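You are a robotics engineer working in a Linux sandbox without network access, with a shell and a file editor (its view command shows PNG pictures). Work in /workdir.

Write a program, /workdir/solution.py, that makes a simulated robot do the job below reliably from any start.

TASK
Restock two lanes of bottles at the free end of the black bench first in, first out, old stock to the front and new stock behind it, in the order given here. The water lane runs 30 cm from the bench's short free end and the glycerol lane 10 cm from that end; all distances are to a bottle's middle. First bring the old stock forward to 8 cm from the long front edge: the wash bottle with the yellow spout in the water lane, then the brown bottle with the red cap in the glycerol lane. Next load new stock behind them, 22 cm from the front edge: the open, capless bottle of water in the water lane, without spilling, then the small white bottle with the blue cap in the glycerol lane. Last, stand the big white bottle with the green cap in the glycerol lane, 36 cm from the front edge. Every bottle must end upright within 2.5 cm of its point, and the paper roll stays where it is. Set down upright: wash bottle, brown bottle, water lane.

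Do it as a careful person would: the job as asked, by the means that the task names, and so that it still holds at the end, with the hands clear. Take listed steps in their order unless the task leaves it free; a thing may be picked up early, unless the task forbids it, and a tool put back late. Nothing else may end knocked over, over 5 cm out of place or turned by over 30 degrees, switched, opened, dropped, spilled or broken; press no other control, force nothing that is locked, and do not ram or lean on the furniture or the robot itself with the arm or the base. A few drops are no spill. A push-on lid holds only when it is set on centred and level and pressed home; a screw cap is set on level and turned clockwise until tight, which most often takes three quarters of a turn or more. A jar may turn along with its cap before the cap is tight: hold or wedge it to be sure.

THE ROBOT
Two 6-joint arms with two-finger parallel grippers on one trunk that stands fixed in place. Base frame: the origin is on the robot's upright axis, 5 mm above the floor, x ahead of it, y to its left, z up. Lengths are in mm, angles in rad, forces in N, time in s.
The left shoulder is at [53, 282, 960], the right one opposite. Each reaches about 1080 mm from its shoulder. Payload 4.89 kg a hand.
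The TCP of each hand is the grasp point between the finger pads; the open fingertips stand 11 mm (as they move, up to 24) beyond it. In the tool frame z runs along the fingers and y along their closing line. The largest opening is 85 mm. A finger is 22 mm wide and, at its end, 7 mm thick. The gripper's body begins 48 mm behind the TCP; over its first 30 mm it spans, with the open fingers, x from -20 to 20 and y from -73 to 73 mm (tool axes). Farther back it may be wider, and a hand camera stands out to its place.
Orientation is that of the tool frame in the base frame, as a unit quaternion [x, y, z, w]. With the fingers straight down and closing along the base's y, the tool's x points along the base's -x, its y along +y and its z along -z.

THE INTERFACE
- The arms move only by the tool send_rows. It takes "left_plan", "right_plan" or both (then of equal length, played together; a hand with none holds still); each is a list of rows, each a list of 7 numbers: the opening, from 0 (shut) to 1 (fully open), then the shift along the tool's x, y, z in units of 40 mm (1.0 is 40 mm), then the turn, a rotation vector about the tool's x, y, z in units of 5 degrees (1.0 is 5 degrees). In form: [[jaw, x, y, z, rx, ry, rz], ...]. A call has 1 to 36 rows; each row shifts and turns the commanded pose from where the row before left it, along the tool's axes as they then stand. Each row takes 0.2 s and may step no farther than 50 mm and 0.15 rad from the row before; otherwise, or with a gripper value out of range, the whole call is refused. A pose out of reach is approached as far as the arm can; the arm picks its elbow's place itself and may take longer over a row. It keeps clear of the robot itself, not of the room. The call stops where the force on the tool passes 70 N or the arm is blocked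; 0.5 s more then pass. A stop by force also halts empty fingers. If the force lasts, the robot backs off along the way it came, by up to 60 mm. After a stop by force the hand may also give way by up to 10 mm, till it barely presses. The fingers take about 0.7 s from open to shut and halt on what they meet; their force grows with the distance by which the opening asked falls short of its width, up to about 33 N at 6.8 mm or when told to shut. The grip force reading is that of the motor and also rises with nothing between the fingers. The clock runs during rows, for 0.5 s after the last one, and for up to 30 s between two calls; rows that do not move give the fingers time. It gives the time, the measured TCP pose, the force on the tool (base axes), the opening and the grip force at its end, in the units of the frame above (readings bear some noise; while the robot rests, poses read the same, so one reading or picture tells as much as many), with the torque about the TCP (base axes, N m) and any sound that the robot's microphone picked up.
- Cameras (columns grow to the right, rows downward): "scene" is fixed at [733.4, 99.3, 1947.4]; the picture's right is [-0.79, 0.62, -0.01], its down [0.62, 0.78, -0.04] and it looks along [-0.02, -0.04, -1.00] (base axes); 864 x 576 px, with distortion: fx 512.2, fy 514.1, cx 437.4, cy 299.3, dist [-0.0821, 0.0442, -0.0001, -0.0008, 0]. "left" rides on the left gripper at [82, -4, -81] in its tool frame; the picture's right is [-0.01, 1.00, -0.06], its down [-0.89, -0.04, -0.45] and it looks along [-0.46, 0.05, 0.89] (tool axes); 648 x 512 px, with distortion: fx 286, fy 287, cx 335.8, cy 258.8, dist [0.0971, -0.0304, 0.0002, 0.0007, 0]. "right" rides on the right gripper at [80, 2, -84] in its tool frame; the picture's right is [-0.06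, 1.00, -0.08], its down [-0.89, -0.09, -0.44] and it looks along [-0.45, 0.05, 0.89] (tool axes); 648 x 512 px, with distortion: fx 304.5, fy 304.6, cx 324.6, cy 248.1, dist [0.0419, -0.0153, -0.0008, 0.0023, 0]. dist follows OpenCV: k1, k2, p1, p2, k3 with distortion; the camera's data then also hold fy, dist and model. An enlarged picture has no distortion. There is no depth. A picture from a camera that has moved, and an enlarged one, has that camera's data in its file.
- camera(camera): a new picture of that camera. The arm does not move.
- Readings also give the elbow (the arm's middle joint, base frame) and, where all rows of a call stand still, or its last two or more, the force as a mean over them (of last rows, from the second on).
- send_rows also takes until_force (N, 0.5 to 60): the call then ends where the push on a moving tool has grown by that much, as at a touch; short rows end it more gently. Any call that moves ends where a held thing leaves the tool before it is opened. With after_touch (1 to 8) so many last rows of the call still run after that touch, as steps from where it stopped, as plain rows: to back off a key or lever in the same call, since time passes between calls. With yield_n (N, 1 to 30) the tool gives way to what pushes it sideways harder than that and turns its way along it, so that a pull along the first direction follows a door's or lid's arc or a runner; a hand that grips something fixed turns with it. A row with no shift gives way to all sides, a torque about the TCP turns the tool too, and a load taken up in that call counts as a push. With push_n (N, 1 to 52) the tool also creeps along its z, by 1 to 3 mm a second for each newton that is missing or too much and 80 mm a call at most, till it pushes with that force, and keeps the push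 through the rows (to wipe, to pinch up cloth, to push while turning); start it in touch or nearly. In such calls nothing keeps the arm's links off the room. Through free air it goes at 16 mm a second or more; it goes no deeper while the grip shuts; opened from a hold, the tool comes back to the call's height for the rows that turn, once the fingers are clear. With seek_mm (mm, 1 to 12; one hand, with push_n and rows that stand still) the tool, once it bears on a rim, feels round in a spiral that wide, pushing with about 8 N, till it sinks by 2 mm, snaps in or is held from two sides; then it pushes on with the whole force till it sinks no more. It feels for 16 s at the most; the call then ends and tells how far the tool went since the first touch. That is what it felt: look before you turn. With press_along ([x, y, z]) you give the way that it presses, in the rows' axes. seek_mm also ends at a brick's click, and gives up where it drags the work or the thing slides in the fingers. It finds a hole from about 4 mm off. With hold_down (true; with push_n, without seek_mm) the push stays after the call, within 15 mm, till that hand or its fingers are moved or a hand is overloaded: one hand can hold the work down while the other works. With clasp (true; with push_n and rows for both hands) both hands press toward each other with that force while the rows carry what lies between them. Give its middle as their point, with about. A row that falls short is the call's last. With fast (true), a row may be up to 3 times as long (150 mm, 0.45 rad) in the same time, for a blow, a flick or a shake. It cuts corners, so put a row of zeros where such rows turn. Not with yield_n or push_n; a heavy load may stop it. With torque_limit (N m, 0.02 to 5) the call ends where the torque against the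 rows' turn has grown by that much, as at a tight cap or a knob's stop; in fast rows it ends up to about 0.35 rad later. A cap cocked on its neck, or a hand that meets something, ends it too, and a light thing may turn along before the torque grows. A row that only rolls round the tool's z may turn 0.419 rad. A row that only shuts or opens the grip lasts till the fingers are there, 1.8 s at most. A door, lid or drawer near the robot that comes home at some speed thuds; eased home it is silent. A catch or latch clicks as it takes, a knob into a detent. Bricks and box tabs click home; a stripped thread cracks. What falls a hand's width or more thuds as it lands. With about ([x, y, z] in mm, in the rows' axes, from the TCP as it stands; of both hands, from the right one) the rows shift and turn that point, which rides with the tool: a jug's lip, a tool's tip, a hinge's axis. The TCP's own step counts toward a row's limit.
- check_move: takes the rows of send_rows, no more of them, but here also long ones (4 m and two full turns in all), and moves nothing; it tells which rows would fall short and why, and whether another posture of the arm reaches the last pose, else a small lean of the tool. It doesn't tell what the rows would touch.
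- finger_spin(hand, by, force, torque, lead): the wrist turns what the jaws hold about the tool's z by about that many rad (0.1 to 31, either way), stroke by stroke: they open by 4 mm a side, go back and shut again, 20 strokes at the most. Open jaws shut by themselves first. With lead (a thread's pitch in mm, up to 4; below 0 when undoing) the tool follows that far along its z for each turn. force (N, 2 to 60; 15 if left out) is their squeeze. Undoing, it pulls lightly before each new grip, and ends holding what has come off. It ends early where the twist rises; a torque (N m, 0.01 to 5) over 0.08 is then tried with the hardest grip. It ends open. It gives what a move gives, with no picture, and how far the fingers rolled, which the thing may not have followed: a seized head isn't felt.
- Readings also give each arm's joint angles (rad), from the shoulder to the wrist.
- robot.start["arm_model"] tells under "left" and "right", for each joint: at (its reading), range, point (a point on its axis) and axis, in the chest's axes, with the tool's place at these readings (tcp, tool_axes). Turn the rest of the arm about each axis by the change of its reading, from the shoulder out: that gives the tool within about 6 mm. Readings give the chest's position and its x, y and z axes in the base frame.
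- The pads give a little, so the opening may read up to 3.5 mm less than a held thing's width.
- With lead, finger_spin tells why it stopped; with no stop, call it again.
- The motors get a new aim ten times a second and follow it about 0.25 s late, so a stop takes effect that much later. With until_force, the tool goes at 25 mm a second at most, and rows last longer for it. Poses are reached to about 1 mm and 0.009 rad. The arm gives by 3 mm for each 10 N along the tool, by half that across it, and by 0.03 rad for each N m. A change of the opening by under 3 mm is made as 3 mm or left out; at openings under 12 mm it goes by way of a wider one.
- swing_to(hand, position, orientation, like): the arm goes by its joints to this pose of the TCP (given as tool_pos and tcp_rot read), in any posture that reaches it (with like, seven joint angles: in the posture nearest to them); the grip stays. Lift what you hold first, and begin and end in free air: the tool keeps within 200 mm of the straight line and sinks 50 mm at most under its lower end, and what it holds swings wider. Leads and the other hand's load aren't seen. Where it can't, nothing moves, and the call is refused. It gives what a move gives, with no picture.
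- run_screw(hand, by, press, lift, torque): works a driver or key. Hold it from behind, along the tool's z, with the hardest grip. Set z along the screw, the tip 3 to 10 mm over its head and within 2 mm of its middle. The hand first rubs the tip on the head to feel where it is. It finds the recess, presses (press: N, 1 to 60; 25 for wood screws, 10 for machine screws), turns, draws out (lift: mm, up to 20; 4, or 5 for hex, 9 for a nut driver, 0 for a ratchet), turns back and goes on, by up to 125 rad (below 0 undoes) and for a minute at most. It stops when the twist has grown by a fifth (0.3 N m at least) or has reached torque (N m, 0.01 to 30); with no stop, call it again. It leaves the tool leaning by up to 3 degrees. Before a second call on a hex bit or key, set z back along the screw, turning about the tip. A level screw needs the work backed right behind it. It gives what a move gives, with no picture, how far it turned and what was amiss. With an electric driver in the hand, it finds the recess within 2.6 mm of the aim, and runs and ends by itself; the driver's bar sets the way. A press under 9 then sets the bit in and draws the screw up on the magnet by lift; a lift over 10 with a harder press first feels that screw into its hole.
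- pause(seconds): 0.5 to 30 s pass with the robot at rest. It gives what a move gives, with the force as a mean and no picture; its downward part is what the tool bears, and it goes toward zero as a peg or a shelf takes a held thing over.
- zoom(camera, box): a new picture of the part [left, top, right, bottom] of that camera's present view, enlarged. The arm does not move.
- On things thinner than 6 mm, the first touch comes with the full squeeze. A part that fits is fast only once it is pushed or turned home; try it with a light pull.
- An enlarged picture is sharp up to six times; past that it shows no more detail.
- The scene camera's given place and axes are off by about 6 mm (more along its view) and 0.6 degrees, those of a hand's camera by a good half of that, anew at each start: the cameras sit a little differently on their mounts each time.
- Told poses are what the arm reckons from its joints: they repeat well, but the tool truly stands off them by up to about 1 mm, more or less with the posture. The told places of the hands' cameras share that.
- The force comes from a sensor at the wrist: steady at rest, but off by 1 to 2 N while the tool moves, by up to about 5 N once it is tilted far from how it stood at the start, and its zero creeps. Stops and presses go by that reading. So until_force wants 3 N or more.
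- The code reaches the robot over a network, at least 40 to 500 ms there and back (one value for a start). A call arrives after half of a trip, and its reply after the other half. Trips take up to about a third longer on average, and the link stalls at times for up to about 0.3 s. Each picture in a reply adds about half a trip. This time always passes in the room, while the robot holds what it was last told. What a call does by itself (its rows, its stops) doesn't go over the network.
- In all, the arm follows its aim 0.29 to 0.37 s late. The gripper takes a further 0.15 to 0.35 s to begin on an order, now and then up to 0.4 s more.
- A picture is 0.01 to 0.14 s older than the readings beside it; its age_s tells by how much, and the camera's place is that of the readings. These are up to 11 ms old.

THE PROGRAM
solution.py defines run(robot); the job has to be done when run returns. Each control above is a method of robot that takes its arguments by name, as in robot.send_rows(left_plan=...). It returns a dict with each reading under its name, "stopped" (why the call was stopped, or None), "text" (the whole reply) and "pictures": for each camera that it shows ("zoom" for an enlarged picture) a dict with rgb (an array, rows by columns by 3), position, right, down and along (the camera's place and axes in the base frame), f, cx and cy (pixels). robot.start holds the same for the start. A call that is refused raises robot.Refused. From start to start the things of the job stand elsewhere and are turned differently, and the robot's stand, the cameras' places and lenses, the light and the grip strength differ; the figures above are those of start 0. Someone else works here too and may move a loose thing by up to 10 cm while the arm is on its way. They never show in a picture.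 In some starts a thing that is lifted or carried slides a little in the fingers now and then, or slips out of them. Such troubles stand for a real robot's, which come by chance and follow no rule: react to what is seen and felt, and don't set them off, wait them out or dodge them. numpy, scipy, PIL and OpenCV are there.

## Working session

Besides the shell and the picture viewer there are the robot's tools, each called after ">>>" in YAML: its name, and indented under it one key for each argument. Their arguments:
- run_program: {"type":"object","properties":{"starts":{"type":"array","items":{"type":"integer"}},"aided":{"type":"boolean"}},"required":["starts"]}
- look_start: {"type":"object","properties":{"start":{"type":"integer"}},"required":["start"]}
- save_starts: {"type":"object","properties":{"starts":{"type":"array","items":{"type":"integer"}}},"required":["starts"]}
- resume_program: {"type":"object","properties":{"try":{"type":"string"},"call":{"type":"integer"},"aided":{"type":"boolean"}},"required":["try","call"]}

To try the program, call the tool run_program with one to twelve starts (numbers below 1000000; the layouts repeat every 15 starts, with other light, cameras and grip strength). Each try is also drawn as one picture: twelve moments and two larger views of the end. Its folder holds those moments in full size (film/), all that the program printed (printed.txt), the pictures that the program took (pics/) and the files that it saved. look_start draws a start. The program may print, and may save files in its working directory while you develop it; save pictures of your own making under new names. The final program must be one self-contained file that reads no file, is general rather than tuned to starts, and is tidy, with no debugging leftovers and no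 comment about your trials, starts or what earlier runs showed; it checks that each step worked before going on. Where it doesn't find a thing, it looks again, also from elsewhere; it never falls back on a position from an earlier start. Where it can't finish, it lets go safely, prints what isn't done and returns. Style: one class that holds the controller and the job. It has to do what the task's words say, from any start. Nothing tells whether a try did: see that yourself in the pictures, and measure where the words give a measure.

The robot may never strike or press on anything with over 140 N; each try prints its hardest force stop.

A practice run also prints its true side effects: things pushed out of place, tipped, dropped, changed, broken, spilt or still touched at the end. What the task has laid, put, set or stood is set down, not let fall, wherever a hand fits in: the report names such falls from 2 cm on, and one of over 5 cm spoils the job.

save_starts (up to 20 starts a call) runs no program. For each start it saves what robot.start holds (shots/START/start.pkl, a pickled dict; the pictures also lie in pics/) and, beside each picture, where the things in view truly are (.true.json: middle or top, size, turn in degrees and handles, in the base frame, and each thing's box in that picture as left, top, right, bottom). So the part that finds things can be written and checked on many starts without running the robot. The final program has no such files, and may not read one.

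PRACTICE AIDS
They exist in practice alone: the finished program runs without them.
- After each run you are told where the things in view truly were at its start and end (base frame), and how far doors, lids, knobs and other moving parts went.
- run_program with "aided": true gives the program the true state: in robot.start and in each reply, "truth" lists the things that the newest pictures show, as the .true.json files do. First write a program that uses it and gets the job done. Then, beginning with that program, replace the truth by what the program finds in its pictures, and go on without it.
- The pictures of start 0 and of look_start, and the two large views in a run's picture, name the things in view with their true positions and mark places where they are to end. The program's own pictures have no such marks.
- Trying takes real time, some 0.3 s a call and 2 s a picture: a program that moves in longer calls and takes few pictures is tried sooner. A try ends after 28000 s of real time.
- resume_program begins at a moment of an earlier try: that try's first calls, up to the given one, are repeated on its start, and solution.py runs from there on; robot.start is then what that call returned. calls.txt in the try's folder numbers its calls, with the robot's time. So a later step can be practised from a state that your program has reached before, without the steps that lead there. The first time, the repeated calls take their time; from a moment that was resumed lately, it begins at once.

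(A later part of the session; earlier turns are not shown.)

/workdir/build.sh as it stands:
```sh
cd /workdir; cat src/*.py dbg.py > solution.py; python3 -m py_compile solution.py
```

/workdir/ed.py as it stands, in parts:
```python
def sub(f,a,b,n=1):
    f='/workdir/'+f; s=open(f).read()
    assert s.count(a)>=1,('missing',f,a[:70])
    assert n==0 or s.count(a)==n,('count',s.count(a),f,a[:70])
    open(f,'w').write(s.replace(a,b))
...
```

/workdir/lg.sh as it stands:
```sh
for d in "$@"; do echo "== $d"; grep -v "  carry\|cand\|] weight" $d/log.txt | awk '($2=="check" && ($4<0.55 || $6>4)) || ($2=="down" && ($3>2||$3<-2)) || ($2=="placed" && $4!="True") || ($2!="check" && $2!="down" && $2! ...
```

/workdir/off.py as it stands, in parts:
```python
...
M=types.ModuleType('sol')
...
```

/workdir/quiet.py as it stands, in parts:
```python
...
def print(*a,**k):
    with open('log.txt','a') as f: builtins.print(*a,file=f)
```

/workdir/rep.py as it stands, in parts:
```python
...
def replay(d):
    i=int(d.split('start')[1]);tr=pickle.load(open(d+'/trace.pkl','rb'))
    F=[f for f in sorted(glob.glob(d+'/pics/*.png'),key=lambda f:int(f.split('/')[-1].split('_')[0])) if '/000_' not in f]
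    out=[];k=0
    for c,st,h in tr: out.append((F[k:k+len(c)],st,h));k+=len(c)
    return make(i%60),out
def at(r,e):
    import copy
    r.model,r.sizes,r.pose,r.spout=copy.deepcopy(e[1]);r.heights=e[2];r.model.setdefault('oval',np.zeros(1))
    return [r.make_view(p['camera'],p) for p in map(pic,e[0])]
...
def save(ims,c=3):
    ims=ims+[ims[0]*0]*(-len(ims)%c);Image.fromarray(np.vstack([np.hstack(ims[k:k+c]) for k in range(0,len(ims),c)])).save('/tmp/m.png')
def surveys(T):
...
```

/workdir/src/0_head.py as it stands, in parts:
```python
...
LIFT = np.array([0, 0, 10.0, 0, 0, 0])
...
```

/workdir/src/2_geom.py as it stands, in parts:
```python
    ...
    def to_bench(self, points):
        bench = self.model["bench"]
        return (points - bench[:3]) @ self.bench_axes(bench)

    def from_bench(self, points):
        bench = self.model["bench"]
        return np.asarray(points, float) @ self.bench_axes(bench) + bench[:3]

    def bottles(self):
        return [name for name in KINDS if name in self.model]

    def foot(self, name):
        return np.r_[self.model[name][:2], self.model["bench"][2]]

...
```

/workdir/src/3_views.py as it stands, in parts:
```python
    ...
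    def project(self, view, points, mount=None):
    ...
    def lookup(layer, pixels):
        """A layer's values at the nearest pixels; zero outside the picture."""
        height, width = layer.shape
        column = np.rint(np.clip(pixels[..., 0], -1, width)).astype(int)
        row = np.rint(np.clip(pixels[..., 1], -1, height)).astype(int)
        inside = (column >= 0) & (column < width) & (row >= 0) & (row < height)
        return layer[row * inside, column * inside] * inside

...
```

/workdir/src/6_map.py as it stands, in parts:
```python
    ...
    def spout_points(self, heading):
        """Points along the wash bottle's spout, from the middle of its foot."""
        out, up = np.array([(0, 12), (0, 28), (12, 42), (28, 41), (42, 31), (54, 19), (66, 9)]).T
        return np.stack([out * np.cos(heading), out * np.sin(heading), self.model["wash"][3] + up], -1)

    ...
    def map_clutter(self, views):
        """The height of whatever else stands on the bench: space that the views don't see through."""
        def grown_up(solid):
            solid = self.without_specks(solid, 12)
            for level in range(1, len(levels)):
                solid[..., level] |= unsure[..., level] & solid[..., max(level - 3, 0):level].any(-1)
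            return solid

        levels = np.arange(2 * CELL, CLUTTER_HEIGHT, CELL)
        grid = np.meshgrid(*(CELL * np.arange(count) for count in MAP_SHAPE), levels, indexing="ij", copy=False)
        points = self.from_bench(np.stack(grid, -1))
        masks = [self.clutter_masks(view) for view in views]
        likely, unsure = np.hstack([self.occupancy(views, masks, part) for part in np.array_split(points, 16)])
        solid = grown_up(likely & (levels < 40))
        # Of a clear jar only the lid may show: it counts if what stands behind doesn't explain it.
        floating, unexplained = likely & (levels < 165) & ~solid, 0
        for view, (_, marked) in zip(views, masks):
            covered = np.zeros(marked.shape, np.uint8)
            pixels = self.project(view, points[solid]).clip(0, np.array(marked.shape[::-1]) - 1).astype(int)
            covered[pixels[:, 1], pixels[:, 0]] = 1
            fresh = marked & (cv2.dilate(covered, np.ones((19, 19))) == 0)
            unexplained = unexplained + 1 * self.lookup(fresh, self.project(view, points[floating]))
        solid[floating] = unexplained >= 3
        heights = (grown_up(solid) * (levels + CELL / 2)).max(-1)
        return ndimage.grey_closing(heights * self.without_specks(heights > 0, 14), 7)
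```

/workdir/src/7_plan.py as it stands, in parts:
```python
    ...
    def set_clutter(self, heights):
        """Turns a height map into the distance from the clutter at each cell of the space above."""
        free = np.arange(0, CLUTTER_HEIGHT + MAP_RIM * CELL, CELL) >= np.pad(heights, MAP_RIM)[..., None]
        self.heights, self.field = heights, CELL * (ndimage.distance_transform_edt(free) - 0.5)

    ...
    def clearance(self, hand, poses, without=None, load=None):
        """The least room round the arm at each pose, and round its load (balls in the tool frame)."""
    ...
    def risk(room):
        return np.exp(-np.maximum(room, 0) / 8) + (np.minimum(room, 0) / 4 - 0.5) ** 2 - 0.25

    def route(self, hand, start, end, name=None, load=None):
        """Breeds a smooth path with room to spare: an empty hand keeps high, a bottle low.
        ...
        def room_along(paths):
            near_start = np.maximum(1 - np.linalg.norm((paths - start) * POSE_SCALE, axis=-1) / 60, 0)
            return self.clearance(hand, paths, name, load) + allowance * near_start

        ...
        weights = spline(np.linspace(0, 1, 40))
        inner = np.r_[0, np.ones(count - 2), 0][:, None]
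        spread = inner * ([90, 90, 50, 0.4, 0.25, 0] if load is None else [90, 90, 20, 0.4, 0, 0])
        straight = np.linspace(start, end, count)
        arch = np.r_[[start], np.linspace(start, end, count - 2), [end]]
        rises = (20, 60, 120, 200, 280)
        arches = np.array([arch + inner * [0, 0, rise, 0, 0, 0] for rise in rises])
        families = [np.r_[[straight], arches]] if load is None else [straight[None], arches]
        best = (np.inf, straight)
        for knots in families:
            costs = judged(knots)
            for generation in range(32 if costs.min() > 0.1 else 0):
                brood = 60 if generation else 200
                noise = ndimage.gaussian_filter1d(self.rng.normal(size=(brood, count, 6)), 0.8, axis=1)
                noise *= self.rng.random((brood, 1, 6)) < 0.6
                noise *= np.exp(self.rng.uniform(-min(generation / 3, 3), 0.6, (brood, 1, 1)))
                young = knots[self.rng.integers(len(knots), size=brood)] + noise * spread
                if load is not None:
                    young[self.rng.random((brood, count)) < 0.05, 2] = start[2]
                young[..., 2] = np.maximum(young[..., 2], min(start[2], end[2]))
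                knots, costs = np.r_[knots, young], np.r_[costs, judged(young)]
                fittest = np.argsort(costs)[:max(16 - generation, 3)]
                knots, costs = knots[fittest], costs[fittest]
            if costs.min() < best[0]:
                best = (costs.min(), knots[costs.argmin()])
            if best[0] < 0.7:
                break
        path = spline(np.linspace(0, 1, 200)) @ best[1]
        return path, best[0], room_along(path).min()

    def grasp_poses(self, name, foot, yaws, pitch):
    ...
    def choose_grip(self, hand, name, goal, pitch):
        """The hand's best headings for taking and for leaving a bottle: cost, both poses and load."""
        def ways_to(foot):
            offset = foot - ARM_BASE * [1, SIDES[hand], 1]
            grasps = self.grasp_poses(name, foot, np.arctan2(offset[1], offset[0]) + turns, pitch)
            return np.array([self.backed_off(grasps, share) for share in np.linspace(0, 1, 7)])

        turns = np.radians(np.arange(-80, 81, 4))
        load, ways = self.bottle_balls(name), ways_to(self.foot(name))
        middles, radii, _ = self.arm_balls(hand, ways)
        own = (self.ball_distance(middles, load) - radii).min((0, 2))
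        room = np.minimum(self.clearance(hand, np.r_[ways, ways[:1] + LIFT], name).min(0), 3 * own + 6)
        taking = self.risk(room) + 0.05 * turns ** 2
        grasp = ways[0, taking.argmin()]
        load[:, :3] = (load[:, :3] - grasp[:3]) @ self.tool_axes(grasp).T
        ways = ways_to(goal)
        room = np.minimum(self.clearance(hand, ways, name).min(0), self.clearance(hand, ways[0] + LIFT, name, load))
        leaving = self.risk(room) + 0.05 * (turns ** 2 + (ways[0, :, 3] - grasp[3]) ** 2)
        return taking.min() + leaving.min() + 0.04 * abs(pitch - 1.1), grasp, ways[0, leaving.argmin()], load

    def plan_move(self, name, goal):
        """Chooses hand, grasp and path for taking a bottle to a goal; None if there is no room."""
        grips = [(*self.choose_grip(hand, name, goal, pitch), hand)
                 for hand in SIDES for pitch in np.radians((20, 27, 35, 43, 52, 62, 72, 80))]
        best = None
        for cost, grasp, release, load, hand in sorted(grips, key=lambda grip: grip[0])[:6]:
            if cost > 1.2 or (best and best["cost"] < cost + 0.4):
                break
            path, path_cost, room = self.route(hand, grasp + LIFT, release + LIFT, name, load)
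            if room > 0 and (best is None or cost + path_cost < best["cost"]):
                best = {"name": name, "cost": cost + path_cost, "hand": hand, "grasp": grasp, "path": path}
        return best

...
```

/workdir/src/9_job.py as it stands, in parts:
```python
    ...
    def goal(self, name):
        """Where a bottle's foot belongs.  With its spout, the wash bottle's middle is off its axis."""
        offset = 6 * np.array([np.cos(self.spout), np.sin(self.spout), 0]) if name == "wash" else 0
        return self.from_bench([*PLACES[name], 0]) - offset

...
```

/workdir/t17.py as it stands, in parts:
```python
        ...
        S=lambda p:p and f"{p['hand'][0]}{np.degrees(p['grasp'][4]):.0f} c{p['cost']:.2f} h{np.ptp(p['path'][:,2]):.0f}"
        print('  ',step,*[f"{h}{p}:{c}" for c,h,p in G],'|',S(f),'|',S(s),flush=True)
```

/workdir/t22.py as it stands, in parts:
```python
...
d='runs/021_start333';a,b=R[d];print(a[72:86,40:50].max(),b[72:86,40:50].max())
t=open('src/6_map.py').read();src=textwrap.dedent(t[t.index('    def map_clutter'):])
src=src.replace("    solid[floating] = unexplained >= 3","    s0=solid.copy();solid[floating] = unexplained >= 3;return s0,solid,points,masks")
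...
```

```bash
cd /workdir && cp -r src /tmp/src_before && python3 - <<'EOF'
from ed import *
sub('src/6_map.py','''        # Of a clear jar only the lid may show: it counts if what stands behind doesn't explain it.
        floating, unexplained = likely & (levels < 165) & ~solid, 0
        for view, (_, marked) in zip(views, masks):
''','''        # Of a clear jar only the lid may show.  It counts unless what stands behind explains it,
        # or the scene camera sees the bare top there.
        floating, unexplained = likely & (levels < 165) & ~solid, 0
        for view, (clear, marked) in zip(views, masks):
            if view["camera"] == "scene":
                floating[floating] = ~self.lookup(clear & ~marked, self.project(view, points[floating]))
        for view, (_, marked) in zip(views, masks):
''')
sub('src/7_plan.py','''        best = (np.inf, straight)
        for knots in families:''','''        routes = []
        for knots in families:''')
sub('src/7_plan.py','''            if costs.min() < best[0]:
                best = (costs.min(), knots[costs.argmin()])
            if best[0] < 0.7:
                break
        path = spline(np.linspace(0, 1, 200)) @ best[1]
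        return path, best[0], room_along(path).min()
''','''            path = spline(np.linspace(0, 1, 200)) @ knots[costs.argmin()]
            routes.append((path, costs.min(), room_along(path).min()))
            if costs.min() < 0.7:
                break
        return min(routes, key=lambda route: (route[2] <= 0, route[1]))
''')
EOF
cat ed.py; diff -r /tmp/src_before src; sh build.sh; cat t14.py; time python3 t14.py runs/021_start333 runs/021_start318 runs/021_start324 runs/021_start339 runs/021_start354 2>&1 | tail -30
```

```text
def sub(f,a,b,n=1):
    f='/workdir/'+f; s=open(f).read()
    assert s.count(a)>=1,('missing',f,a[:70])
    assert n==0 or s.count(a)==n,('count',s.count(a),f,a[:70])
    open(f,'w').write(s.replace(a,b))
def meth(f,name,new):
    import re
    f='/workdir/'+f; s=open(f).read()
    m=re.search(r'(    @staticmethod\n)?    def '+name+r'\(.*?(?=^    def |^    @static|^    # ---|^def |\Z)',s,re.S|re.M)
    assert m,name
    open(f,'w').write(s[:m.start()]+(new.strip('\n')+'\n\n' if new else '')+s[m.end():])
diff -r /tmp/src_before/6_map.py src/6_map.py
71c71,72
<         # Of a clear jar only the lid may show: it counts if what stands behind doesn't explain it.
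---
>         # Of a clear jar only the lid may show.  It counts unless what stands behind explains it,
>         # or the scene camera sees the bare top there.
72a74,76
>         for view, (clear, marked) in zip(views, masks):
>             if view["camera"] == "scene":
>                 floating[floating] = ~self.lookup(clear & ~marked, self.project(view, points[floating]))
diff -r /tmp/src_before/7_plan.py src/7_plan.py
84c84
<         best = (np.inf, straight)
---
>         routes = []
99,101c99,101
<             if costs.min() < best[0]:
<                 best = (costs.min(), knots[costs.argmin()])
<             if best[0] < 0.7:
---
>             path = spline(np.linspace(0, 1, 200)) @ knots[costs.argmin()]
>             routes.append((path, costs.min(), room_along(path).min()))
>             if costs.min() < 0.7:
103,104c103
<         path = spline(np.linspace(0, 1, 200)) @ best[1]
<         return path, best[0], room_along(path).min()
---
>         return min(routes, key=lambda route: (route[2] <= 0, route[1]))
from rep import *
import copy
for d in sys.argv[1:]:
    r,T=replay(d);e=T[surveys(T)[0][1]];t0=time.time()
    r.model,r.sizes,r.pose,r.spout=copy.deepcopy(e[1]);r.pose=copy.deepcopy(M.REST);r.set_clutter(e[2]);out=[]
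    for k in range(9):
        todo=[n for n in M.PLACES if not r.in_place(n)]
        if not todo: break
        p=r.plan_step(todo[0])
        if not p: out.append(todo[0]+' NONE');break
        name=p['name'];P=p['path'];load=r.bottle_balls(name);load[:,:3]=(load[:,:3]-p['grasp'][:3])@r.tool_axes(p['grasp']).T
        L=P[:,2]-P[0,2];ds=np.linalg.norm(np.gradient(P[:,:3],axis=0),axis=1)
        out.append(f"{name} c{p['cost']:.1f} r{r.clearance(p['hand'],P,name,load).min():.0f} h{L.max():.0f}/{ds[L>6].sum():.0f}")
        r.model[name][:2]=(P[-1,:3]+load[0,:3]@r.tool_axes(P[-1]))[:2]
        if name=='wash': r.spout+=P[-1,3]-P[0,3]
    print(int(d.split('start')[1])%15,*out,round(time.time()-t0),sep=' | ',flush=True)
3 | big c0.0 r44 h0/0 | wash c0.6 r8 h0/0 | brown c0.1 r60 h0/0 | water c0.0 r42 h0/0 | small c0.0 r44 h0/0 | big c0.1 r44 h0/0 | 12
3 | wash c1.1 r7 h0/0 | brown c0.1 r59 h0/0 | water c0.0 r58 h0/0 | small c0.0 r44 h0/0 | big c0.0 r51 h0/0 | 19
9 | wash c2.3 r13 h81/228 | wash c0.2 r28 h0/0 | brown c0.2 r41 h0/0 | water c0.0 r57 h0/0 | small c0.1 r43 h0/0 | big c0.1 r45 h0/0 | 49
9 | wash c0.8 r13 h0/0 | wash c0.7 r11 h0/0 | brown c0.2 r42 h0/0 | water c0.0 r58 h0/0 | small c0.1 r43 h0/0 | big c0.1 r46 h0/0 | 49
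9 | wash c1.7 r3 h0/0 | wash c0.6 r18 h0/0 | brown c0.2 r41 h0/0 | water c0.0 r56 h0/0 | small c0.1 r42 h0/0 | big c0.1 r50 h0/0 | 83
real	3m33.008s
user	3m32.716s
sys	0m0.324s
```

```bash
cd /workdir && cat > t23.py <<'EOF'
from rep import *
import copy
ims=[];sc=[]
for d in sys.argv[1:]:
    r,T=replay(d);k=surveys(T)[0][1];e=T[k]
    r.model,r.sizes,r.pose,r.spout=copy.deepcopy(e[1]);r.pose=copy.deepcopy(M.REST);r.set_clutter(e[2])
    im=cv2.resize(cv2.applyColorMap((r.heights*255/300).astype(np.uint8),cv2.COLORMAP_TURBO)[...,::-1].copy(),None,fx=4,fy=4,interpolation=0);s=4/7
    px=lambda p:tuple((r.to_bench(np.r_[p[:2],0])[1::-1]*s+2).astype(int).tolist())
    for n in r.bottles(): cv2.circle(im,px(r.model[n]),int(r.model[n][2]*s),(255,255,255),1)
    cv2.line(im,px(r.foot('wash')),px(r.foot('wash')+r.spout_points(r.spout)[-1]),(255,255,0),1)
    ims.append(im[:500])
    v=at(r,(T[k-1][0][:1],e[1],e[2]))[0];u,w=np.meshgrid(np.arange(500)/s,np.arange(384)/s,indexing='ij')
    p=r.project(v,r.from_bench(np.stack([u,w,0*u+60],-1))).astype(np.float32);sc.append(cv2.remap(v['rgb'],p[...,0],p[...,1],1))
save(ims+sc,len(ims))
EOF
python3 t23.py runs/021_start324 runs/021_start339 runs/021_start354 runs/021_start52509
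```

```text
(no output)
```

View /tmp/m.png

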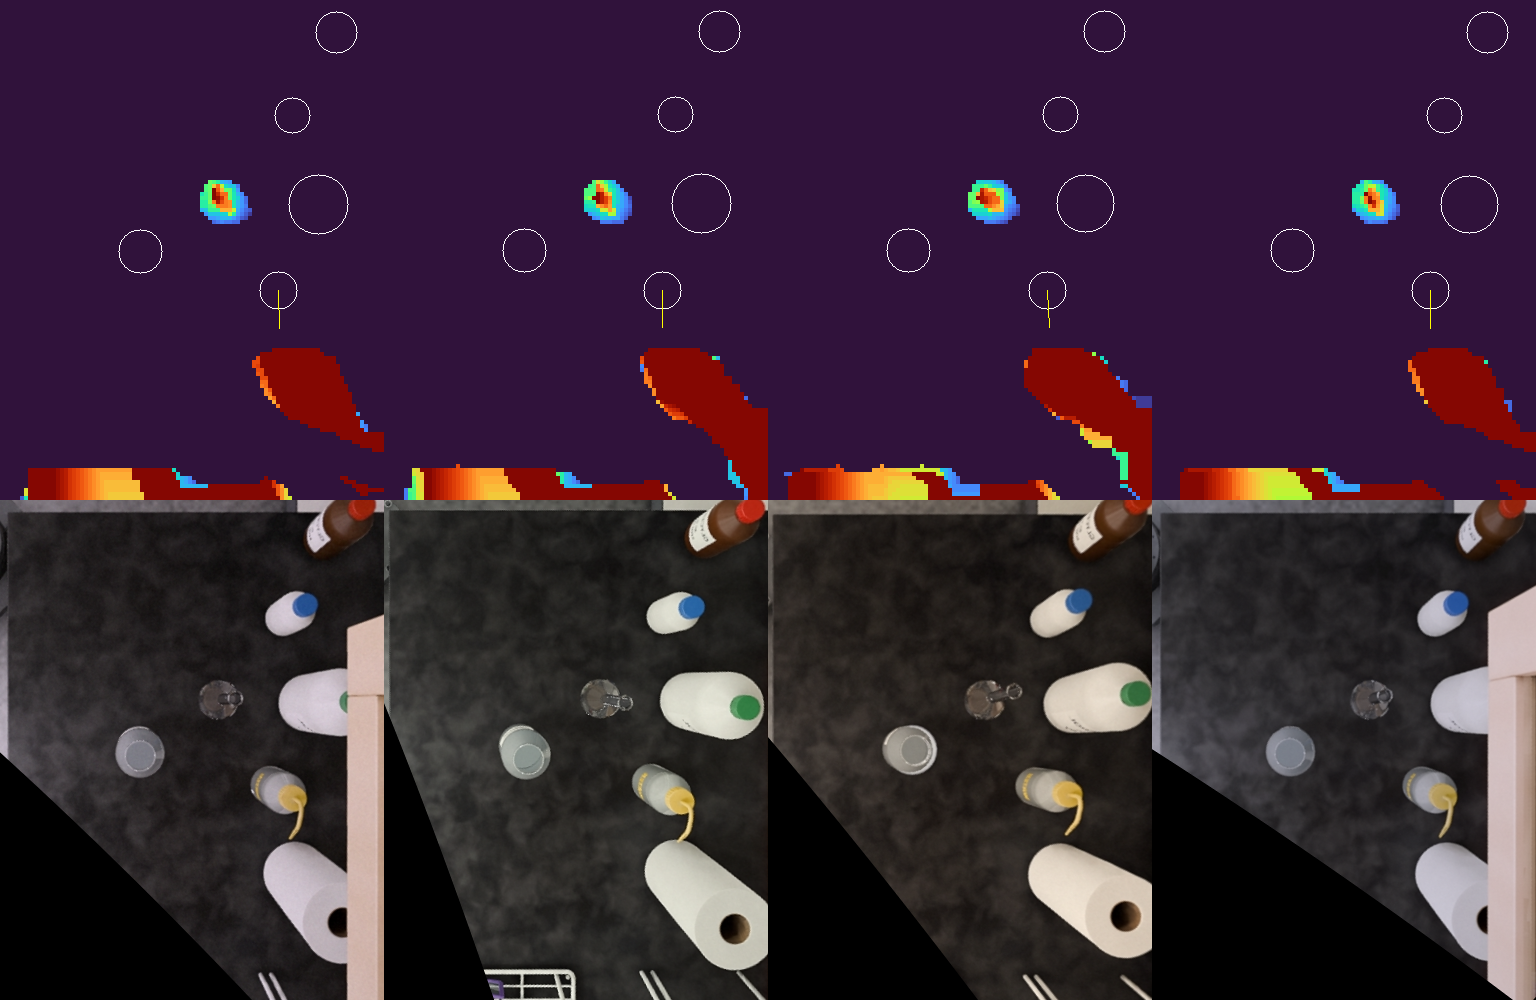

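```bash
cd /workdir && cat > t24.py <<'EOF'
from rep import *
import copy
for d in sys.argv[1:]:
    r,T=replay(d);e=T[surveys(T)[0][1]];t0=time.time()
    r.model,r.sizes,r.pose,r.spout=copy.deepcopy(e[1]);r.pose=copy.deepcopy(M.REST);r.set_clutter(e[2]);name='wash';goal=r.goal(name);st=r.model[name]
    print(d)
    for step in ((0,-45),(15,-75),(70,-70),(-40,-70),(30,-130)):
        spot=r.from_bench(r.to_bench(r.foot(name))+[*step,0])
        G=sorted([(round(r.choose_grip(h,name,spot,np.radians(p))[0],2),h[0],p) for h in M.SIDES for p in (20,23,27,31,35,39,43,52)])[:4]
        f=r.plan_move(name,spot);r.model[name]=np.r_[spot[:2],st[2:]];s=r.plan_move(name,goal);r.model[name]=st
        S=lambda p:p and f"{p['hand'][0]}{np.degrees(p['grasp'][4]):.0f} c{p['cost']:.2f} h{np.ptp(p['path'][:,2]):.0f} yaw{np.degrees(p['path'][[0,-1],3]).round()}"
        print('  ',step,*[f"{h}{p}:{c}" for c,h,p in G],'|',S(f),'|',S(s),flush=True)
EOF
(OMP_NUM_THREADS=1 python3 t24.py runs/021_start324 > /tmp/a.txt 2>&1 & OMP_NUM_THREADS=1 python3 t24.py runs/021_start339 runs/021_start354 > /tmp/b.txt 2>&1; wait); cat /tmp/a.txt /tmp/b.txt
```

```text
runs/021_start324
   (0, -45) r39:0.33 r35:0.44 r31:0.62 r43:0.81 | r35 c2.32 h80 yaw[33.  3.] | l43 c0.44 h0 yaw[-13. -21.]
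   (15, -75) r39:0.27 r35:0.39 r31:0.56 r43:0.72 | r35 c2.23 h76 yaw[33. 13.] | l43 c0.32 h0 yaw[  9. -13.]
   (70, -70) r23:13.67 r20:14.77 r27:15.69 r31:16.65 | None | l43 c0.32 h0 yaw[-21. -25.]
   (-40, -70) r43:1.39 r39:1.56 r35:2.57 r31:4.56 | None | r52 c1.23 h21 yaw[-16.  14.]
   (30, -130) r39:0.27 r35:0.43 r31:0.64 r43:0.68 | r35 c2.32 h78 yaw[33. 32.] | l62 c0.27 h0 yaw[-21. -29.]
runs/021_start339
   (0, -45) r39:0.31 r35:0.47 r31:0.66 r43:1.16 | r35 c0.82 h0 yaw[33. 55.] | l43 c0.37 h0 yaw[-13. -21.]
   (15, -75) r39:0.31 r35:0.43 r31:0.62 r43:1.08 | r35 c2.33 h79 yaw[33.  9.] | l43 c0.39 h0 yaw[  9. -13.]
   (70, -70) r27:20.9 r31:24.91 r23:27.97 r20:30.38 | None | l43 c0.23 h0 yaw[-21. -25.]
   (-40, -70) r39:1.74 r43:1.89 r35:2.97 r31:3.64 | None | l52 c1.06 h0 yaw[-18. -25.]
   (30, -130) r39:0.33 r35:0.47 r31:0.65 r43:1.08 | r35 c2.42 h78 yaw[33. 32.] | l62 c0.27 h0 yaw[-21. -29.]
runs/021_start354
   (0, -45) r39:0.32 r35:0.44 r31:0.61 r27:0.93 | r27 c1.54 h0 yaw[-3. -5.] | l43 c0.43 h0 yaw[-13. -21.]
   (15, -75) r39:0.27 r35:0.41 r31:0.6 r27:0.93 | r27 c1.55 h0 yaw[-3.  9.] | l43 c0.40 h0 yaw[  5. -13.]
   (70, -70) r23:4.47 r27:5.18 r20:6.22 r31:25.17 | None | l43 c0.25 h0 yaw[-21. -25.]
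   (-40, -70) r39:1.66 r43:1.68 r35:3.13 r31:4.13 | None | l52 c1.01 h0 yaw[-18. -25.]
   (30, -130) r39:0.35 r35:0.49 r31:0.64 r27:1.0 | r27 c1.65 h0 yaw[-3. 32.] | l62 c0.20 h0 yaw[-25. -29.]
```

```bash
cd /workdir && python3 - <<'EOF'
from ed import *
sub('src/7_plan.py','''        return taking.min() + leaving.min() + 0.04 * abs(pitch - 1.1), grasp, ways[0, leaving.argmin()], load
''','''        straight = self.clearance(hand, np.linspace(grasp, ways[0], 10)[1:-1] + LIFT, name, load).min(0)
        choice = (leaving + np.minimum(self.risk(straight), 1.2)).argmin()
        return taking.min() + leaving[choice] + 0.04 * abs(pitch - 1.1), grasp, ways[0, choice], load
''')
sub('src/7_plan.py','(20, 27, 35, 43, 52, 62, 72, 80)','(20, 27, 33, 39, 46, 54, 62, 72, 80)')
EOF
sh build.sh; ls -d runs/01[4-9]_* runs/02* | python3 -c "
import sys
L={}
for l in sys.stdin: L.setdefault(int(l.split('start')[1])%15,[]).append(l.strip()[5:])
for k in sorted(L): print(k,*L[k])"
(OMP_NUM_THREADS=1 timeout 550 python3 t14.py runs/021_start324 runs/021_start339 runs/021_start354 runs/021_start52509 runs/019_start309 runs/018_start204 > /tmp/a.txt 2>&1 & OMP_NUM_THREADS=1 timeout 550 python3 t14.py runs/021_start318 runs/019_start303 runs/018_start213 runs/021_start2007 runs/021_start338 runs/018_start20[1235678] runs/018_start21[02] runs/019_start30[145] runs/018_start147014 > /tmp/b.txt 2>&1; wait); cat /tmp/a.txt /tmp/b.txt
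```

```text
0 014_start75 016_start2010 018_start210
1 014_start76 017_start31501 019_start301
2 015_start1007 016_start2012 018_start212
3 014_start78 017_start42003 018_start213 019_start303 019_start318 020_start318 021_start318 021_start333
4 015_start1009 017_start63004 019_start304
5 015_start1010 017_start73505 019_start305
6 015_start1011 017_start84006 018_start201
7 015_start1012 017_start94507 018_start202
8 014_start83 017_start105008 018_start203 019_start308 021_start338
9 014_start84 017_start52509 018_start204 019_start309 019_start324 021_start324 021_start339 021_start354 021_start52509
10 015_start1015 017_start115510 018_start205
11 016_start2006 017_start126011 018_start206
12 016_start2007 017_start136512 018_start207 021_start2007
13 014_start88 016_start2008 018_start208
14 016_start2009 017_start147014 018_start147014
9 | wash c0.6 r18 h0/0 | wash c0.4 r19 h0/0 | brown c0.2 r41 h0/0 | water c0.0 r59 h0/0 | small c0.1 r43 h0/0 | big c0.1 r33 h0/0 | 60
9 | wash c0.5 r18 h0/0 | wash c0.4 r17 h0/0 | brown c0.2 r42 h0/0 | water c0.0 r58 h0/0 | small c0.1 r43 h0/0 | big c0.1 r33 h0/0 | 50
9 | wash c0.6 r18 h0/0 | wash c0.4 r18 h0/0 | brown c0.2 r41 h0/0 | water c0.0 r57 h0/0 | small c0.1 r42 h0/0 | big c0.1 r33 h0/0 | 63
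9 | wash c0.6 r18 h0/0 | wash c0.4 r18 h0/0 | brown c0.2 r42 h0/0 | water c0.0 r59 h0/0 | small c0.1 r43 h0/0 | big c0.1 r37 h0/0 | 56
9 | wash c0.6 r18 h0/0 | wash c0.4 r18 h0/0 | brown c0.2 r42 h0/0 | water c0.0 r57 h0/0 | small c0.1 r43 h0/0 | big c0.1 r33 h0/0 | 48
9 | wash c0.5 r18 h0/0 | wash c0.4 r17 h0/0 | brown c0.2 r41 h0/0 | water c0.0 r60 h0/0 | small c0.1 r42 h0/0 | big c0.1 r32 h0/0 | 63
3 | wash c1.0 r7 h0/0 | brown c0.1 r59 h0/0 | water c0.0 r58 h0/0 | small c0.0 r44 h0/0 | big c0.0 r51 h0/0 | 22
3 | wash c1.1 r8 h6/39 | brown c0.1 r59 h0/0 | water c0.0 r59 h0/0 | small c0.0 r44 h0/0 | big c0.0 r51 h0/0 | 25
3 | wash c1.0 r7 h1/0 | brown c0.1 r59 h0/0 | water c0.0 r58 h0/0 | small c0.0 r44 h0/0 | big c0.0 r51 h0/0 | 21
12 | wash c0.0 r48 h0/0 | brown c0.0 r49 h0/0 | water c0.1 r42 h0/0 | small c0.1 r41 h0/0 | big c0.1 r41 h0/0 | 7
8 | wash c0.2 r23 h1/0 | brown c0.0 r106 h0/0 | water c0.1 r33 h0/0 | small c0.1 r29 h0/0 | big c0.1 r33 h0/0 | 6
6 | wash c0.1 r27 h0/0 | brown c0.1 r55 h0/0 | water c0.0 r55 h0/0 | small c0.1 r39 h0/0 | big c0.1 r51 h0/0 | 6
7 | wash c0.2 r23 h0/0 | brown c0.0 r73 h0/0 | water c0.1 r46 h0/0 | small c0.0 r41 h0/0 | big c0.0 r44 h0/0 | 6
8 | wash c0.2 r22 h0/0 | brown c0.0 r107 h0/0 | water c0.1 r33 h0/0 | small c0.1 r29 h0/0 | big c0.1 r33 h0/0 | 6
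10 | wash c0.1 r27 h0/0 | brown c0.0 r84 h0/0 | water c0.1 r25 h0/0 | small c0.1 r28 h0/0 | big c0.1 r45 h0/0 | 4
11 | wash c0.0 r50 h0/0 | brown c0.0 r62 h0/0 | water c0.1 r32 h0/0 | small c0.0 r44 h0/0 | big c0.1 r51 h0/0 | 4
12 | wash c0.0 r48 h0/0 | brown c0.0 r47 h0/0 | water c0.1 r41 h0/0 | small c0.1 r41 h0/0 | big c0.1 r41 h0/0 | 7
13 | wash c0.2 r17 h0/0 | brown c0.0 r44 h0/0 | water c0.1 r26 h0/0 | small c0.1 r35 h0/0 | big c0.1 r51 h0/0 | 4
0 | wash c0.2 r27 h0/0 | brown c0.0 r63 h0/0 | water c0.0 r52 h0/0 | small c0.1 r33 h0/0 | big c0.0 r51 h0/0 | 5
2 | wash c0.1 r34 h0/0 | brown c0.2 r44 h0/0 | water c0.0 r60 h0/0 | small c0.1 r43 h0/0 | big c0.1 r40 h0/0 | 4
1 | wash c0.1 r32 h0/0 | brown c0.2 r54 h0/0 | water c0.0 r61 h0/0 | small c0.1 r49 h0/0 | big c0.1 r51 h0/0 | 6
4 | wash c0.3 r23 h0/0 | brown c0.2 r35 h0/0 | water c0.0 r58 h0/0 | small c0.1 r42 h0/0 | big c0.1 r41 h0/0 | 4
5 | wash c0.4 r15 h0/0 | brown c0.0 r68 h0/0 | water c0.1 r27 h0/0 | small c0.1 r43 h0/0 | big c0.1 r51 h0/0 | 6
14 | wash c0.1 r41 h0/0 | brown c0.1 r89 h0/0 | water c0.1 r49 h0/0 | small c0.1 r40 h0/0 | big c0.1 r43 h0/0 | 7
```

```bash
cd /workdir && sh build.sh && grep -n "straight = self.clearance\|20, 27, 33" solution.py
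```

```text
765:        straight = self.clearance(hand, np.linspace(grasp, ways[0], 10)[1:-1] + LIFT, name, load).min(0)
772:                 for hand in SIDES for pitch in np.radians((20, 27, 33, 39, 46, 54, 62, 72, 80))]
```

>>> run_program:
  starts: [405,406,408,409,410,413,414,415,418,419,423,429]

```text
start 405: the program ran to its end; ended at 434 s after 278 calls; force stops 0; side effects: none; picture: runs/022_start405/film.png
truly, at the start (base frame, mm): wash bottle middle [937.0, 242.0, 978.0], turned -150.0 degrees; glycerol bottle middle [681.0, -185.0, 970.0], turned 31.0 degrees; water bottle middle [752.0, 327.0, 965.0], turned 99.0 degrees; glycerol bottle middle [794.0, 9.0, 950.0], turned -99.0 degrees; glycerol bottle middle [917.0, 100.0, 995.0], turned 57.0 degrees
truly, at the end (base frame, mm): wash bottle middle [607.0, 207.0, 978.0], turned -153.0 degrees; wash worktop top [1071.0, 370.0, 875.0], turned -128.0 degrees; glycerol bottle middle [474.0, 45.0, 970.0], turned 33.0 degrees; water bottle middle [708.0, 117.0, 965.0], turned 101.0 degrees; glycerol bottle middle [584.0, -40.0, 950.0], turned -89.0 degrees; glycerol bottle middle [694.0, -128.0, 995.0], turned 49.0 degrees
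All five bottles stand in their places.
goals [597 202] [473  45] [707 115] [583 -42] [ 693 -129] 327 MB surveys 1 grips 5

start 406: the program ran to its end; ended at 637 s after 415 calls; force stops 0; side effects: none; picture: runs/022_start406/film.png
truly, at the start (base frame, mm): wash bottle middle [805.0, -637.0, 984.0], turned 163.0 degrees; wash worktop top [1010.0, -574.0, 886.0], turned -176.0 degrees; glycerol bottle middle [370.0, -778.0, 981.0], turned -43.0 degrees; water bottle middle [735.0, -490.0, 976.0], turned -159.0 degrees; glycerol bottle middle [508.0, -730.0, 961.0], turned -152.0 degrees; glycerol bottle middle [719.0, -762.0, 1006.0], turned -6.0 degrees
truly, at the end (base frame, mm): wash bottle middle [578.0, -331.0, 984.0], turned -175.0 degrees; wash worktop top [1010.0, -574.0, 886.0], turned -176.0 degrees; glycerol bottle middle [370.0, -347.0, 981.0], turned -31.0 degrees; water bottle middle [579.0, -475.0, 976.0], turned -159.0 degrees; glycerol bottle middle [380.0, -487.0, 961.0], turned -149.0 degrees; glycerol bottle middle [390.0, -626.0, 1006.0], turned -57.0 degrees
All five bottles stand in their places.
goals [ 570 -334] [ 370 -347] [ 579 -474] [ 379 -487] [ 388 -627] 314 MB surveys 1 grips 9

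start 408: the program ran to its end; ended at 559 s after 286 calls; force stops 0; side effects: none; picture: runs/022_start408/film.png
truly, at the start (base frame, mm): wash bottle middle [989.0, -7.0, 984.0], turned -151.0 degrees; wash worktop top [1105.0, 151.0, 875.0], turned -136.0 degrees; glycerol bottle middle [713.0, -344.0, 970.0], turned 175.0 degrees; water bottle middle [856.0, 34.0, 965.0], turned 17.0 degrees; glycerol bottle middle [792.0, -218.0, 950.0], turned 141.0 degrees; glycerol bottle middle [918.0, -150.0, 995.0], turned -17.0 degrees; specimen jar middle [779.0, 196.0, 942.0], turned -46.0 degrees
truly, at the end (base frame, mm): wash bottle middle [622.0, 58.0, 984.0], turned -145.0 degrees; wash worktop top [1105.0, 151.0, 875.0], turned -136.0 degrees; glycerol bottle middle [469.0, -88.0, 970.0], turned 174.0 degrees; water bottle middle [712.0, -47.0, 965.0], turned 15.0 degrees; glycerol bottle middle [566.0, -189.0, 950.0], turned 155.0 degrees; glycerol bottle middle [664.0, -289.0, 995.0], turned -15.0 degrees
All five bottles stand in their places.
goals [614  51] [469 -87] [711 -50] [ 566 -188] [ 663 -289] 339 MB surveys 1 grips 5

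start 409: the program ran to its end; ended at 488 s after 319 calls; force stops 0; side effects: none; picture: runs/022_start409/film.png
truly, at the start (base frame, mm): wash bottle middle [971.0, -83.0, 992.0], turned -134.0 degrees; glycerol bottle middle [698.0, -469.0, 983.0], turned 143.0 degrees; water bottle middle [804.0, -24.0, 978.0], turned 60.0 degrees; glycerol bottle middle [787.0, -308.0, 963.0], turned 99.0 degrees; glycerol bottle middle [937.0, -232.0, 1008.0], turned -45.0 degrees
truly, at the end (base frame, mm): wash bottle middle [596.0, 40.0, 992.0], turned -114.0 degrees; glycerol bottle middle [447.0, -103.0, 983.0], turned 162.0 degrees; water bottle middle [689.0, -73.0, 978.0], turned 61.0 degrees; glycerol bottle middle [543.0, -207.0, 963.0], turned 114.0 degrees; glycerol bottle middle [635.0, -309.0, 1008.0], turned -59.0 degrees
All five bottles stand in their places.
goals [595  32] [ 447 -103] [689 -71] [ 542 -207] [ 637 -310] 337 MB surveys 1 grips 6

start 410: the program ran to its end; ended at 599 s after 353 calls; force stops 0; side effects: none; picture: runs/022_start410/film.png
truly, at the start (base frame, mm): wash bottle middle [1027.0, 246.0, 992.0], turned -127.0 degrees; wash worktop top [1113.0, 290.0, 883.0], turned -131.0 degrees; glycerol bottle middle [768.0, -146.0, 978.0], turned -122.0 degrees; water bottle middle [848.0, 281.0, 973.0], turned 149.0 degrees; glycerol bottle middle [850.0, -29.0, 958.0], turned 139.0 degrees; glycerol bottle middle [964.0, 76.0, 1003.0], turned 88.0 degrees
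truly, at the end (base frame, mm): wash bottle middle [641.0, 151.0, 992.0], turned -147.0 degrees; wash worktop top [1113.0, 290.0, 883.0], turned -131.0 degrees; glycerol bottle middle [503.0, -6.0, 978.0], turned -123.0 degrees; water bottle middle [738.0, 54.0, 973.0], turned 144.0 degrees; glycerol bottle middle [609.0, -97.0, 958.0], turned 143.0 degrees; glycerol bottle middle [712.0, -187.0, 1003.0], turned 81.0 degrees
All five bottles stand in their places.
goals [634 146] [502  -4] [739  55] [608 -96] [ 714 -188] 342 MB surveys 1 grips 7

start 413: the program ran to its end; ended at 461 s after 278 calls; force stops 0; side effects: none; picture: runs/022_start413/film.png
truly, at the start (base frame, mm): wash bottle middle [820.0, 231.0, 990.0], turned -142.0 degrees; glycerol bottle middle [668.0, -216.0, 981.0], turned 16.0 degrees; water bottle middle [707.0, 257.0, 976.0], turned -48.0 degrees; glycerol bottle middle [738.0, -37.0, 961.0], turned -82.0 degrees; glycerol bottle middle [841.0, 65.0, 1006.0], turned 155.0 degrees
truly, at the end (base frame, mm): wash bottle middle [571.0, 139.0, 990.0], turned -166.0 degrees; glycerol bottle middle [441.0, -19.0, 981.0], turned 13.0 degrees; water bottle middle [675.0, 52.0, 976.0], turned -49.0 degrees; glycerol bottle middle [552.0, -107.0, 961.0], turned -124.0 degrees; glycerol bottle middle [662.0, -191.0, 1006.0], turned 148.0 degrees
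All five bottles stand in their places.
goals [564 138] [441 -19] [674  52] [ 551 -106] [ 661 -192] 327 MB surveys 1 grips 5

start 414: the program ran to its end; ended at 559 s after 332 calls; force stops 0; side effects: none; picture: runs/022_start414/film.png
truly, at the start (base frame, mm): wash bottle middle [1049.0, -33.0, 987.0], turned -124.0 degrees; wash worktop top [1086.0, 209.0, 881.0], turned -132.0 degrees; glycerol bottle middle [814.0, -449.0, 976.0], turned -118.0 degrees; water bottle middle [815.0, 65.0, 971.0], turned -69.0 degrees; glycerol bottle middle [854.0, -290.0, 956.0], turned 65.0 degrees; glycerol bottle middle [991.0, -203.0, 1001.0], turned 143.0 degrees
truly, at the end (base frame, mm): wash bottle middle [606.0, 78.0, 987.0], turned -118.0 degrees; wash worktop top [1086.0, 209.0, 881.0], turned -132.0 degrees; glycerol bottle middle [469.0, -78.0, 976.0], turned -79.0 degrees; water bottle middle [709.0, -19.0, 971.0], turned -71.0 degrees; glycerol bottle middle [575.0, -171.0, 956.0], turned 89.0 degrees; glycerol bottle middle [678.0, -263.0, 1001.0], turned 136.0 degrees
All five bottles stand in their places.
goals [606  72] [472 -77] [710 -22] [ 576 -170] [ 681 -264] 326 MB surveys 1 grips 6

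start 415: the program ran to its end; ended at 465 s after 284 calls; force stops 0; side effects: none; picture: runs/022_start415/film.png
truly, at the start (base frame, mm): wash bottle middle [1017.0, 195.0, 988.0], turned -133.0 degrees; wash worktop top [1121.0, 264.0, 888.0], turned -134.0 degrees; glycerol bottle middle [739.0, -245.0, 983.0], turned 125.0 degrees; water bottle middle [826.0, 296.0, 978.0], turned -55.0 degrees; glycerol bottle middle [852.0, -47.0, 963.0], turned -125.0 degrees; glycerol bottle middle [979.0, 44.0, 1008.0], turned 31.0 degrees
truly, at the end (base frame, mm): wash bottle middle [638.0, 155.0, 988.0], turned -137.0 degrees; wash worktop top [1121.0, 264.0, 888.0], turned -134.0 degrees; glycerol bottle middle [491.0, 7.0, 983.0], turned 125.0 degrees; water bottle middle [730.0, 52.0, 978.0], turned -59.0 degrees; glycerol bottle middle [591.0, -90.0, 963.0], turned -114.0 degrees; glycerol bottle middle [690.0, -189.0, 1008.0], turned 20.0 degrees
All five bottles stand in their places.
goals [630 151] [490   8] [730  53] [590 -90] [ 690 -188] 337 MB surveys 1 grips 5

start 418: the program ran to its end; ended at 448 s after 277 calls; force stops 0; side effects: none; picture: runs/022_start418/film.png
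truly, at the start (base frame, mm): wash bottle middle [963.0, 132.0, 985.0], turned -154.0 degrees; wash worktop top [1075.0, 198.0, 885.0], turned -137.0 degrees; glycerol bottle middle [675.0, -214.0, 980.0], turned 35.0 degrees; water bottle middle [794.0, 192.0, 975.0], turned -55.0 degrees; glycerol bottle middle [741.0, -114.0, 960.0], turned -161.0 degrees; glycerol bottle middle [892.0, -43.0, 1005.0], turned 133.0 degrees; specimen jar middle [806.0, -399.0, 935.0], turned -130.0 degrees
truly, at the end (base frame, mm): wash bottle middle [592.0, 104.0, 985.0], turned -171.0 degrees; wash worktop top [1075.0, 198.0, 885.0], turned -137.0 degrees; glycerol bottle middle [437.0, -30.0, 980.0], turned 35.0 degrees; water bottle middle [679.0, 3.0, 975.0], turned -56.0 degrees; glycerol bottle middle [534.0, -134.0, 960.0], turned -162.0 degrees; glycerol bottle middle [630.0, -236.0, 1005.0], turned 139.0 degrees
All five bottles stand in their places.
goals [584 105] [438 -32] [679   3] [ 533 -134] [ 629 -236] 354 MB surveys 1 grips 5

start 419: the program ran to its end; ended at 466 s after 291 calls; force stops 0; side effects: none; picture: runs/022_start419/film.png
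truly, at the start (base frame, mm): wash bottle middle [998.0, 252.0, 982.0], turned -159.0 degrees; wash worktop top [1109.0, 303.0, 878.0], turned -130.0 degrees; glycerol bottle middle [802.0, -199.0, 973.0], turned -55.0 degrees; water bottle middle [798.0, 337.0, 968.0], turned 132.0 degrees; glycerol bottle middle [872.0, -27.0, 953.0], turned -162.0 degrees; glycerol bottle middle [1049.0, 114.0, 998.0], turned -149.0 degrees
truly, at the end (base frame, mm): wash bottle middle [639.0, 150.0, 982.0], turned -166.0 degrees; wash worktop top [1109.0, 303.0, 878.0], turned -130.0 degrees; glycerol bottle middle [504.0, -5.0, 973.0], turned -59.0 degrees; water bottle middle [740.0, 60.0, 968.0], turned 129.0 degrees; glycerol bottle middle [611.0, -94.0, 953.0], turned -146.0 degrees; glycerol bottle middle [717.0, -184.0, 998.0], turned -158.0 degrees
All five bottles stand in their places.
goals [631 149] [503  -4] [738  60] [610 -94] [ 718 -184] 308 MB surveys 1 grips 5

start 423: the program ran to its end; ended at 513 s after 285 calls; force stops 0; side effects: none; picture: runs/022_start423/film.png
truly, at the start (base frame, mm): wash bottle middle [989.0, -7.0, 984.0], turned -151.0 degrees; wash worktop top [1105.0, 151.0, 875.0], turned -136.0 degrees; glycerol bottle middle [713.0, -344.0, 970.0], turned 175.0 degrees; water bottle middle [856.0, 34.0, 965.0], turned 17.0 degrees; glycerol bottle middle [792.0, -218.0, 950.0], turned 141.0 degrees; glycerol bottle middle [918.0, -150.0, 995.0], turned -17.0 degrees; specimen jar middle [779.0, 196.0, 942.0], turned -46.0 degrees
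truly, at the end (base frame, mm): wash bottle middle [619.0, 59.0, 984.0], turned -134.0 degrees; wash worktop top [1105.0, 151.0, 875.0], turned -136.0 degrees; glycerol bottle middle [469.0, -86.0, 970.0], turned 173.0 degrees; water bottle middle [711.0, -50.0, 965.0], turned 16.0 degrees; glycerol bottle middle [566.0, -188.0, 950.0], turned 154.0 degrees; glycerol bottle middle [663.0, -289.0, 995.0], turned -11.0 degrees
All five bottles stand in their places.
goals [612  52] [467 -86] [708 -49] [ 564 -187] [ 661 -288] 329 MB surveys 1 grips 5

start 429: the program ran to its end; ended at 871 s after 426 calls; force stops 0; side effects: none; picture: runs/022_start429/film.png
truly, at the start (base frame, mm): wash bottle middle [1049.0, -33.0, 987.0], turned -124.0 degrees; wash worktop top [1086.0, 209.0, 881.0], turned -132.0 degrees; glycerol bottle middle [814.0, -448.0, 976.0], turned -118.0 degrees; water bottle middle [815.0, 65.0, 971.0], turned -69.0 degrees; glycerol bottle middle [854.0, -290.0, 956.0], turned 65.0 degrees; glycerol bottle middle [991.0, -203.0, 1001.0], turned 143.0 degrees
truly, at the end (base frame, mm): wash bottle middle [610.0, 80.0, 987.0], turned -121.0 degrees; wash worktop top [1086.0, 209.0, 881.0], turned -132.0 degrees; glycerol bottle middle [470.0, -78.0, 976.0], turned -101.0 degrees; water bottle middle [709.0, -20.0, 971.0], turned -66.0 degrees; glycerol bottle middle [575.0, -170.0, 956.0], turned 89.0 degrees; glycerol bottle middle [678.0, -263.0, 1001.0], turned 137.0 degrees
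All five bottles stand in their places.
goals [604  73] [471 -76] [709 -21] [ 575 -170] [ 680 -263] 342 MB surveys 1 grips 9
```

```bash
cd /workdir && cat lg2.sh; sh lg2.sh runs/022_* | cut -c1-900
```

```text
sh lg.sh "$@" | grep -v "ABORT\|survey" | sed 's/stopped in row.*by as mu[ch]*//; s/\[[-0-9. ]*\] \[/[/2' | uniq -f1; for d in "$@"; do grep -H PLAN $d/log.txt; done | awk '$NF>12 || $(NF-1)<12 {print $1,$3,"room",$(NF-1),"lift",$NF}'
== runs/022_start405
== runs/022_start406
[236] STOP right  [ -1.45 -12.11   0.9    0.01   0.     0.01] [2.6, -0.4, -0.4] 35.3
[238] down 10.3
[294] STOP right  [ -0.21 -31.2    0.32  -0.02   0.     0.  ] [0.8, 0.9, 0.0] 35.3
[297] down 9.8
[345] down 10.3
[347] down 10.4
[554] STOP right  [12.46 -5.02  1.52  0.03 -0.    0.  ] [4.0, 1.3, 0.6] 36.4
== runs/022_start408
== runs/022_start409
[224] STOP right  [ 18.66 -28.53  -0.12  -0.05  -0.01   0.  ] [0.2, 0.6, -15.5] 35.2
[226] down 4.1
== runs/022_start410
[458] STOP left  [27.89 29.07 -0.83  0.02 -0.01  0.  ] [1.9, -0.3, -14.4] 35.7
[462] down 4.1
[464] down 4.0
[516] STOP left  [14.01 15.32  0.87 -0.    0.   -0.01] [1.3, 0.3, -14.0] 35.7
[519] down 3.1
[522] down 2.8
== runs/022_start413
== runs/022_start414
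== runs/022_start415
[448] down 2.5
== runs/022_start418
== runs/022_start419
== runs/022_start423
== runs/022_start429
[348] down 4.7
[410] STOP right  [ 14.4  -16.73  -0.32  -0.02   0.     0.  ] [-0.1, 0.2, -12.6] 34.8
[413] down 7.4
[416] down 7.5
[467] STOP right  [ 18.43 -19.43   2.58  -0.03  -0.     0.  ] [0.0, 1.8, 2.1] 36.6
[621] STOP right  [ 0.79 -0.01  0.26  0.   -0.    0.  ] [0.3, -0.5, -3.5] 46.2
[624] down 9.7
[628] down 9.8
[853] down 6.7
[856] down 6.6
runs/022_start408/log.txt:[126] wash room 8 lift 2.0
runs/022_start410/log.txt:[113] wash room 7 lift 0.0
runs/022_start423/log.txt:[116] wash room 5 lift 7.0
```

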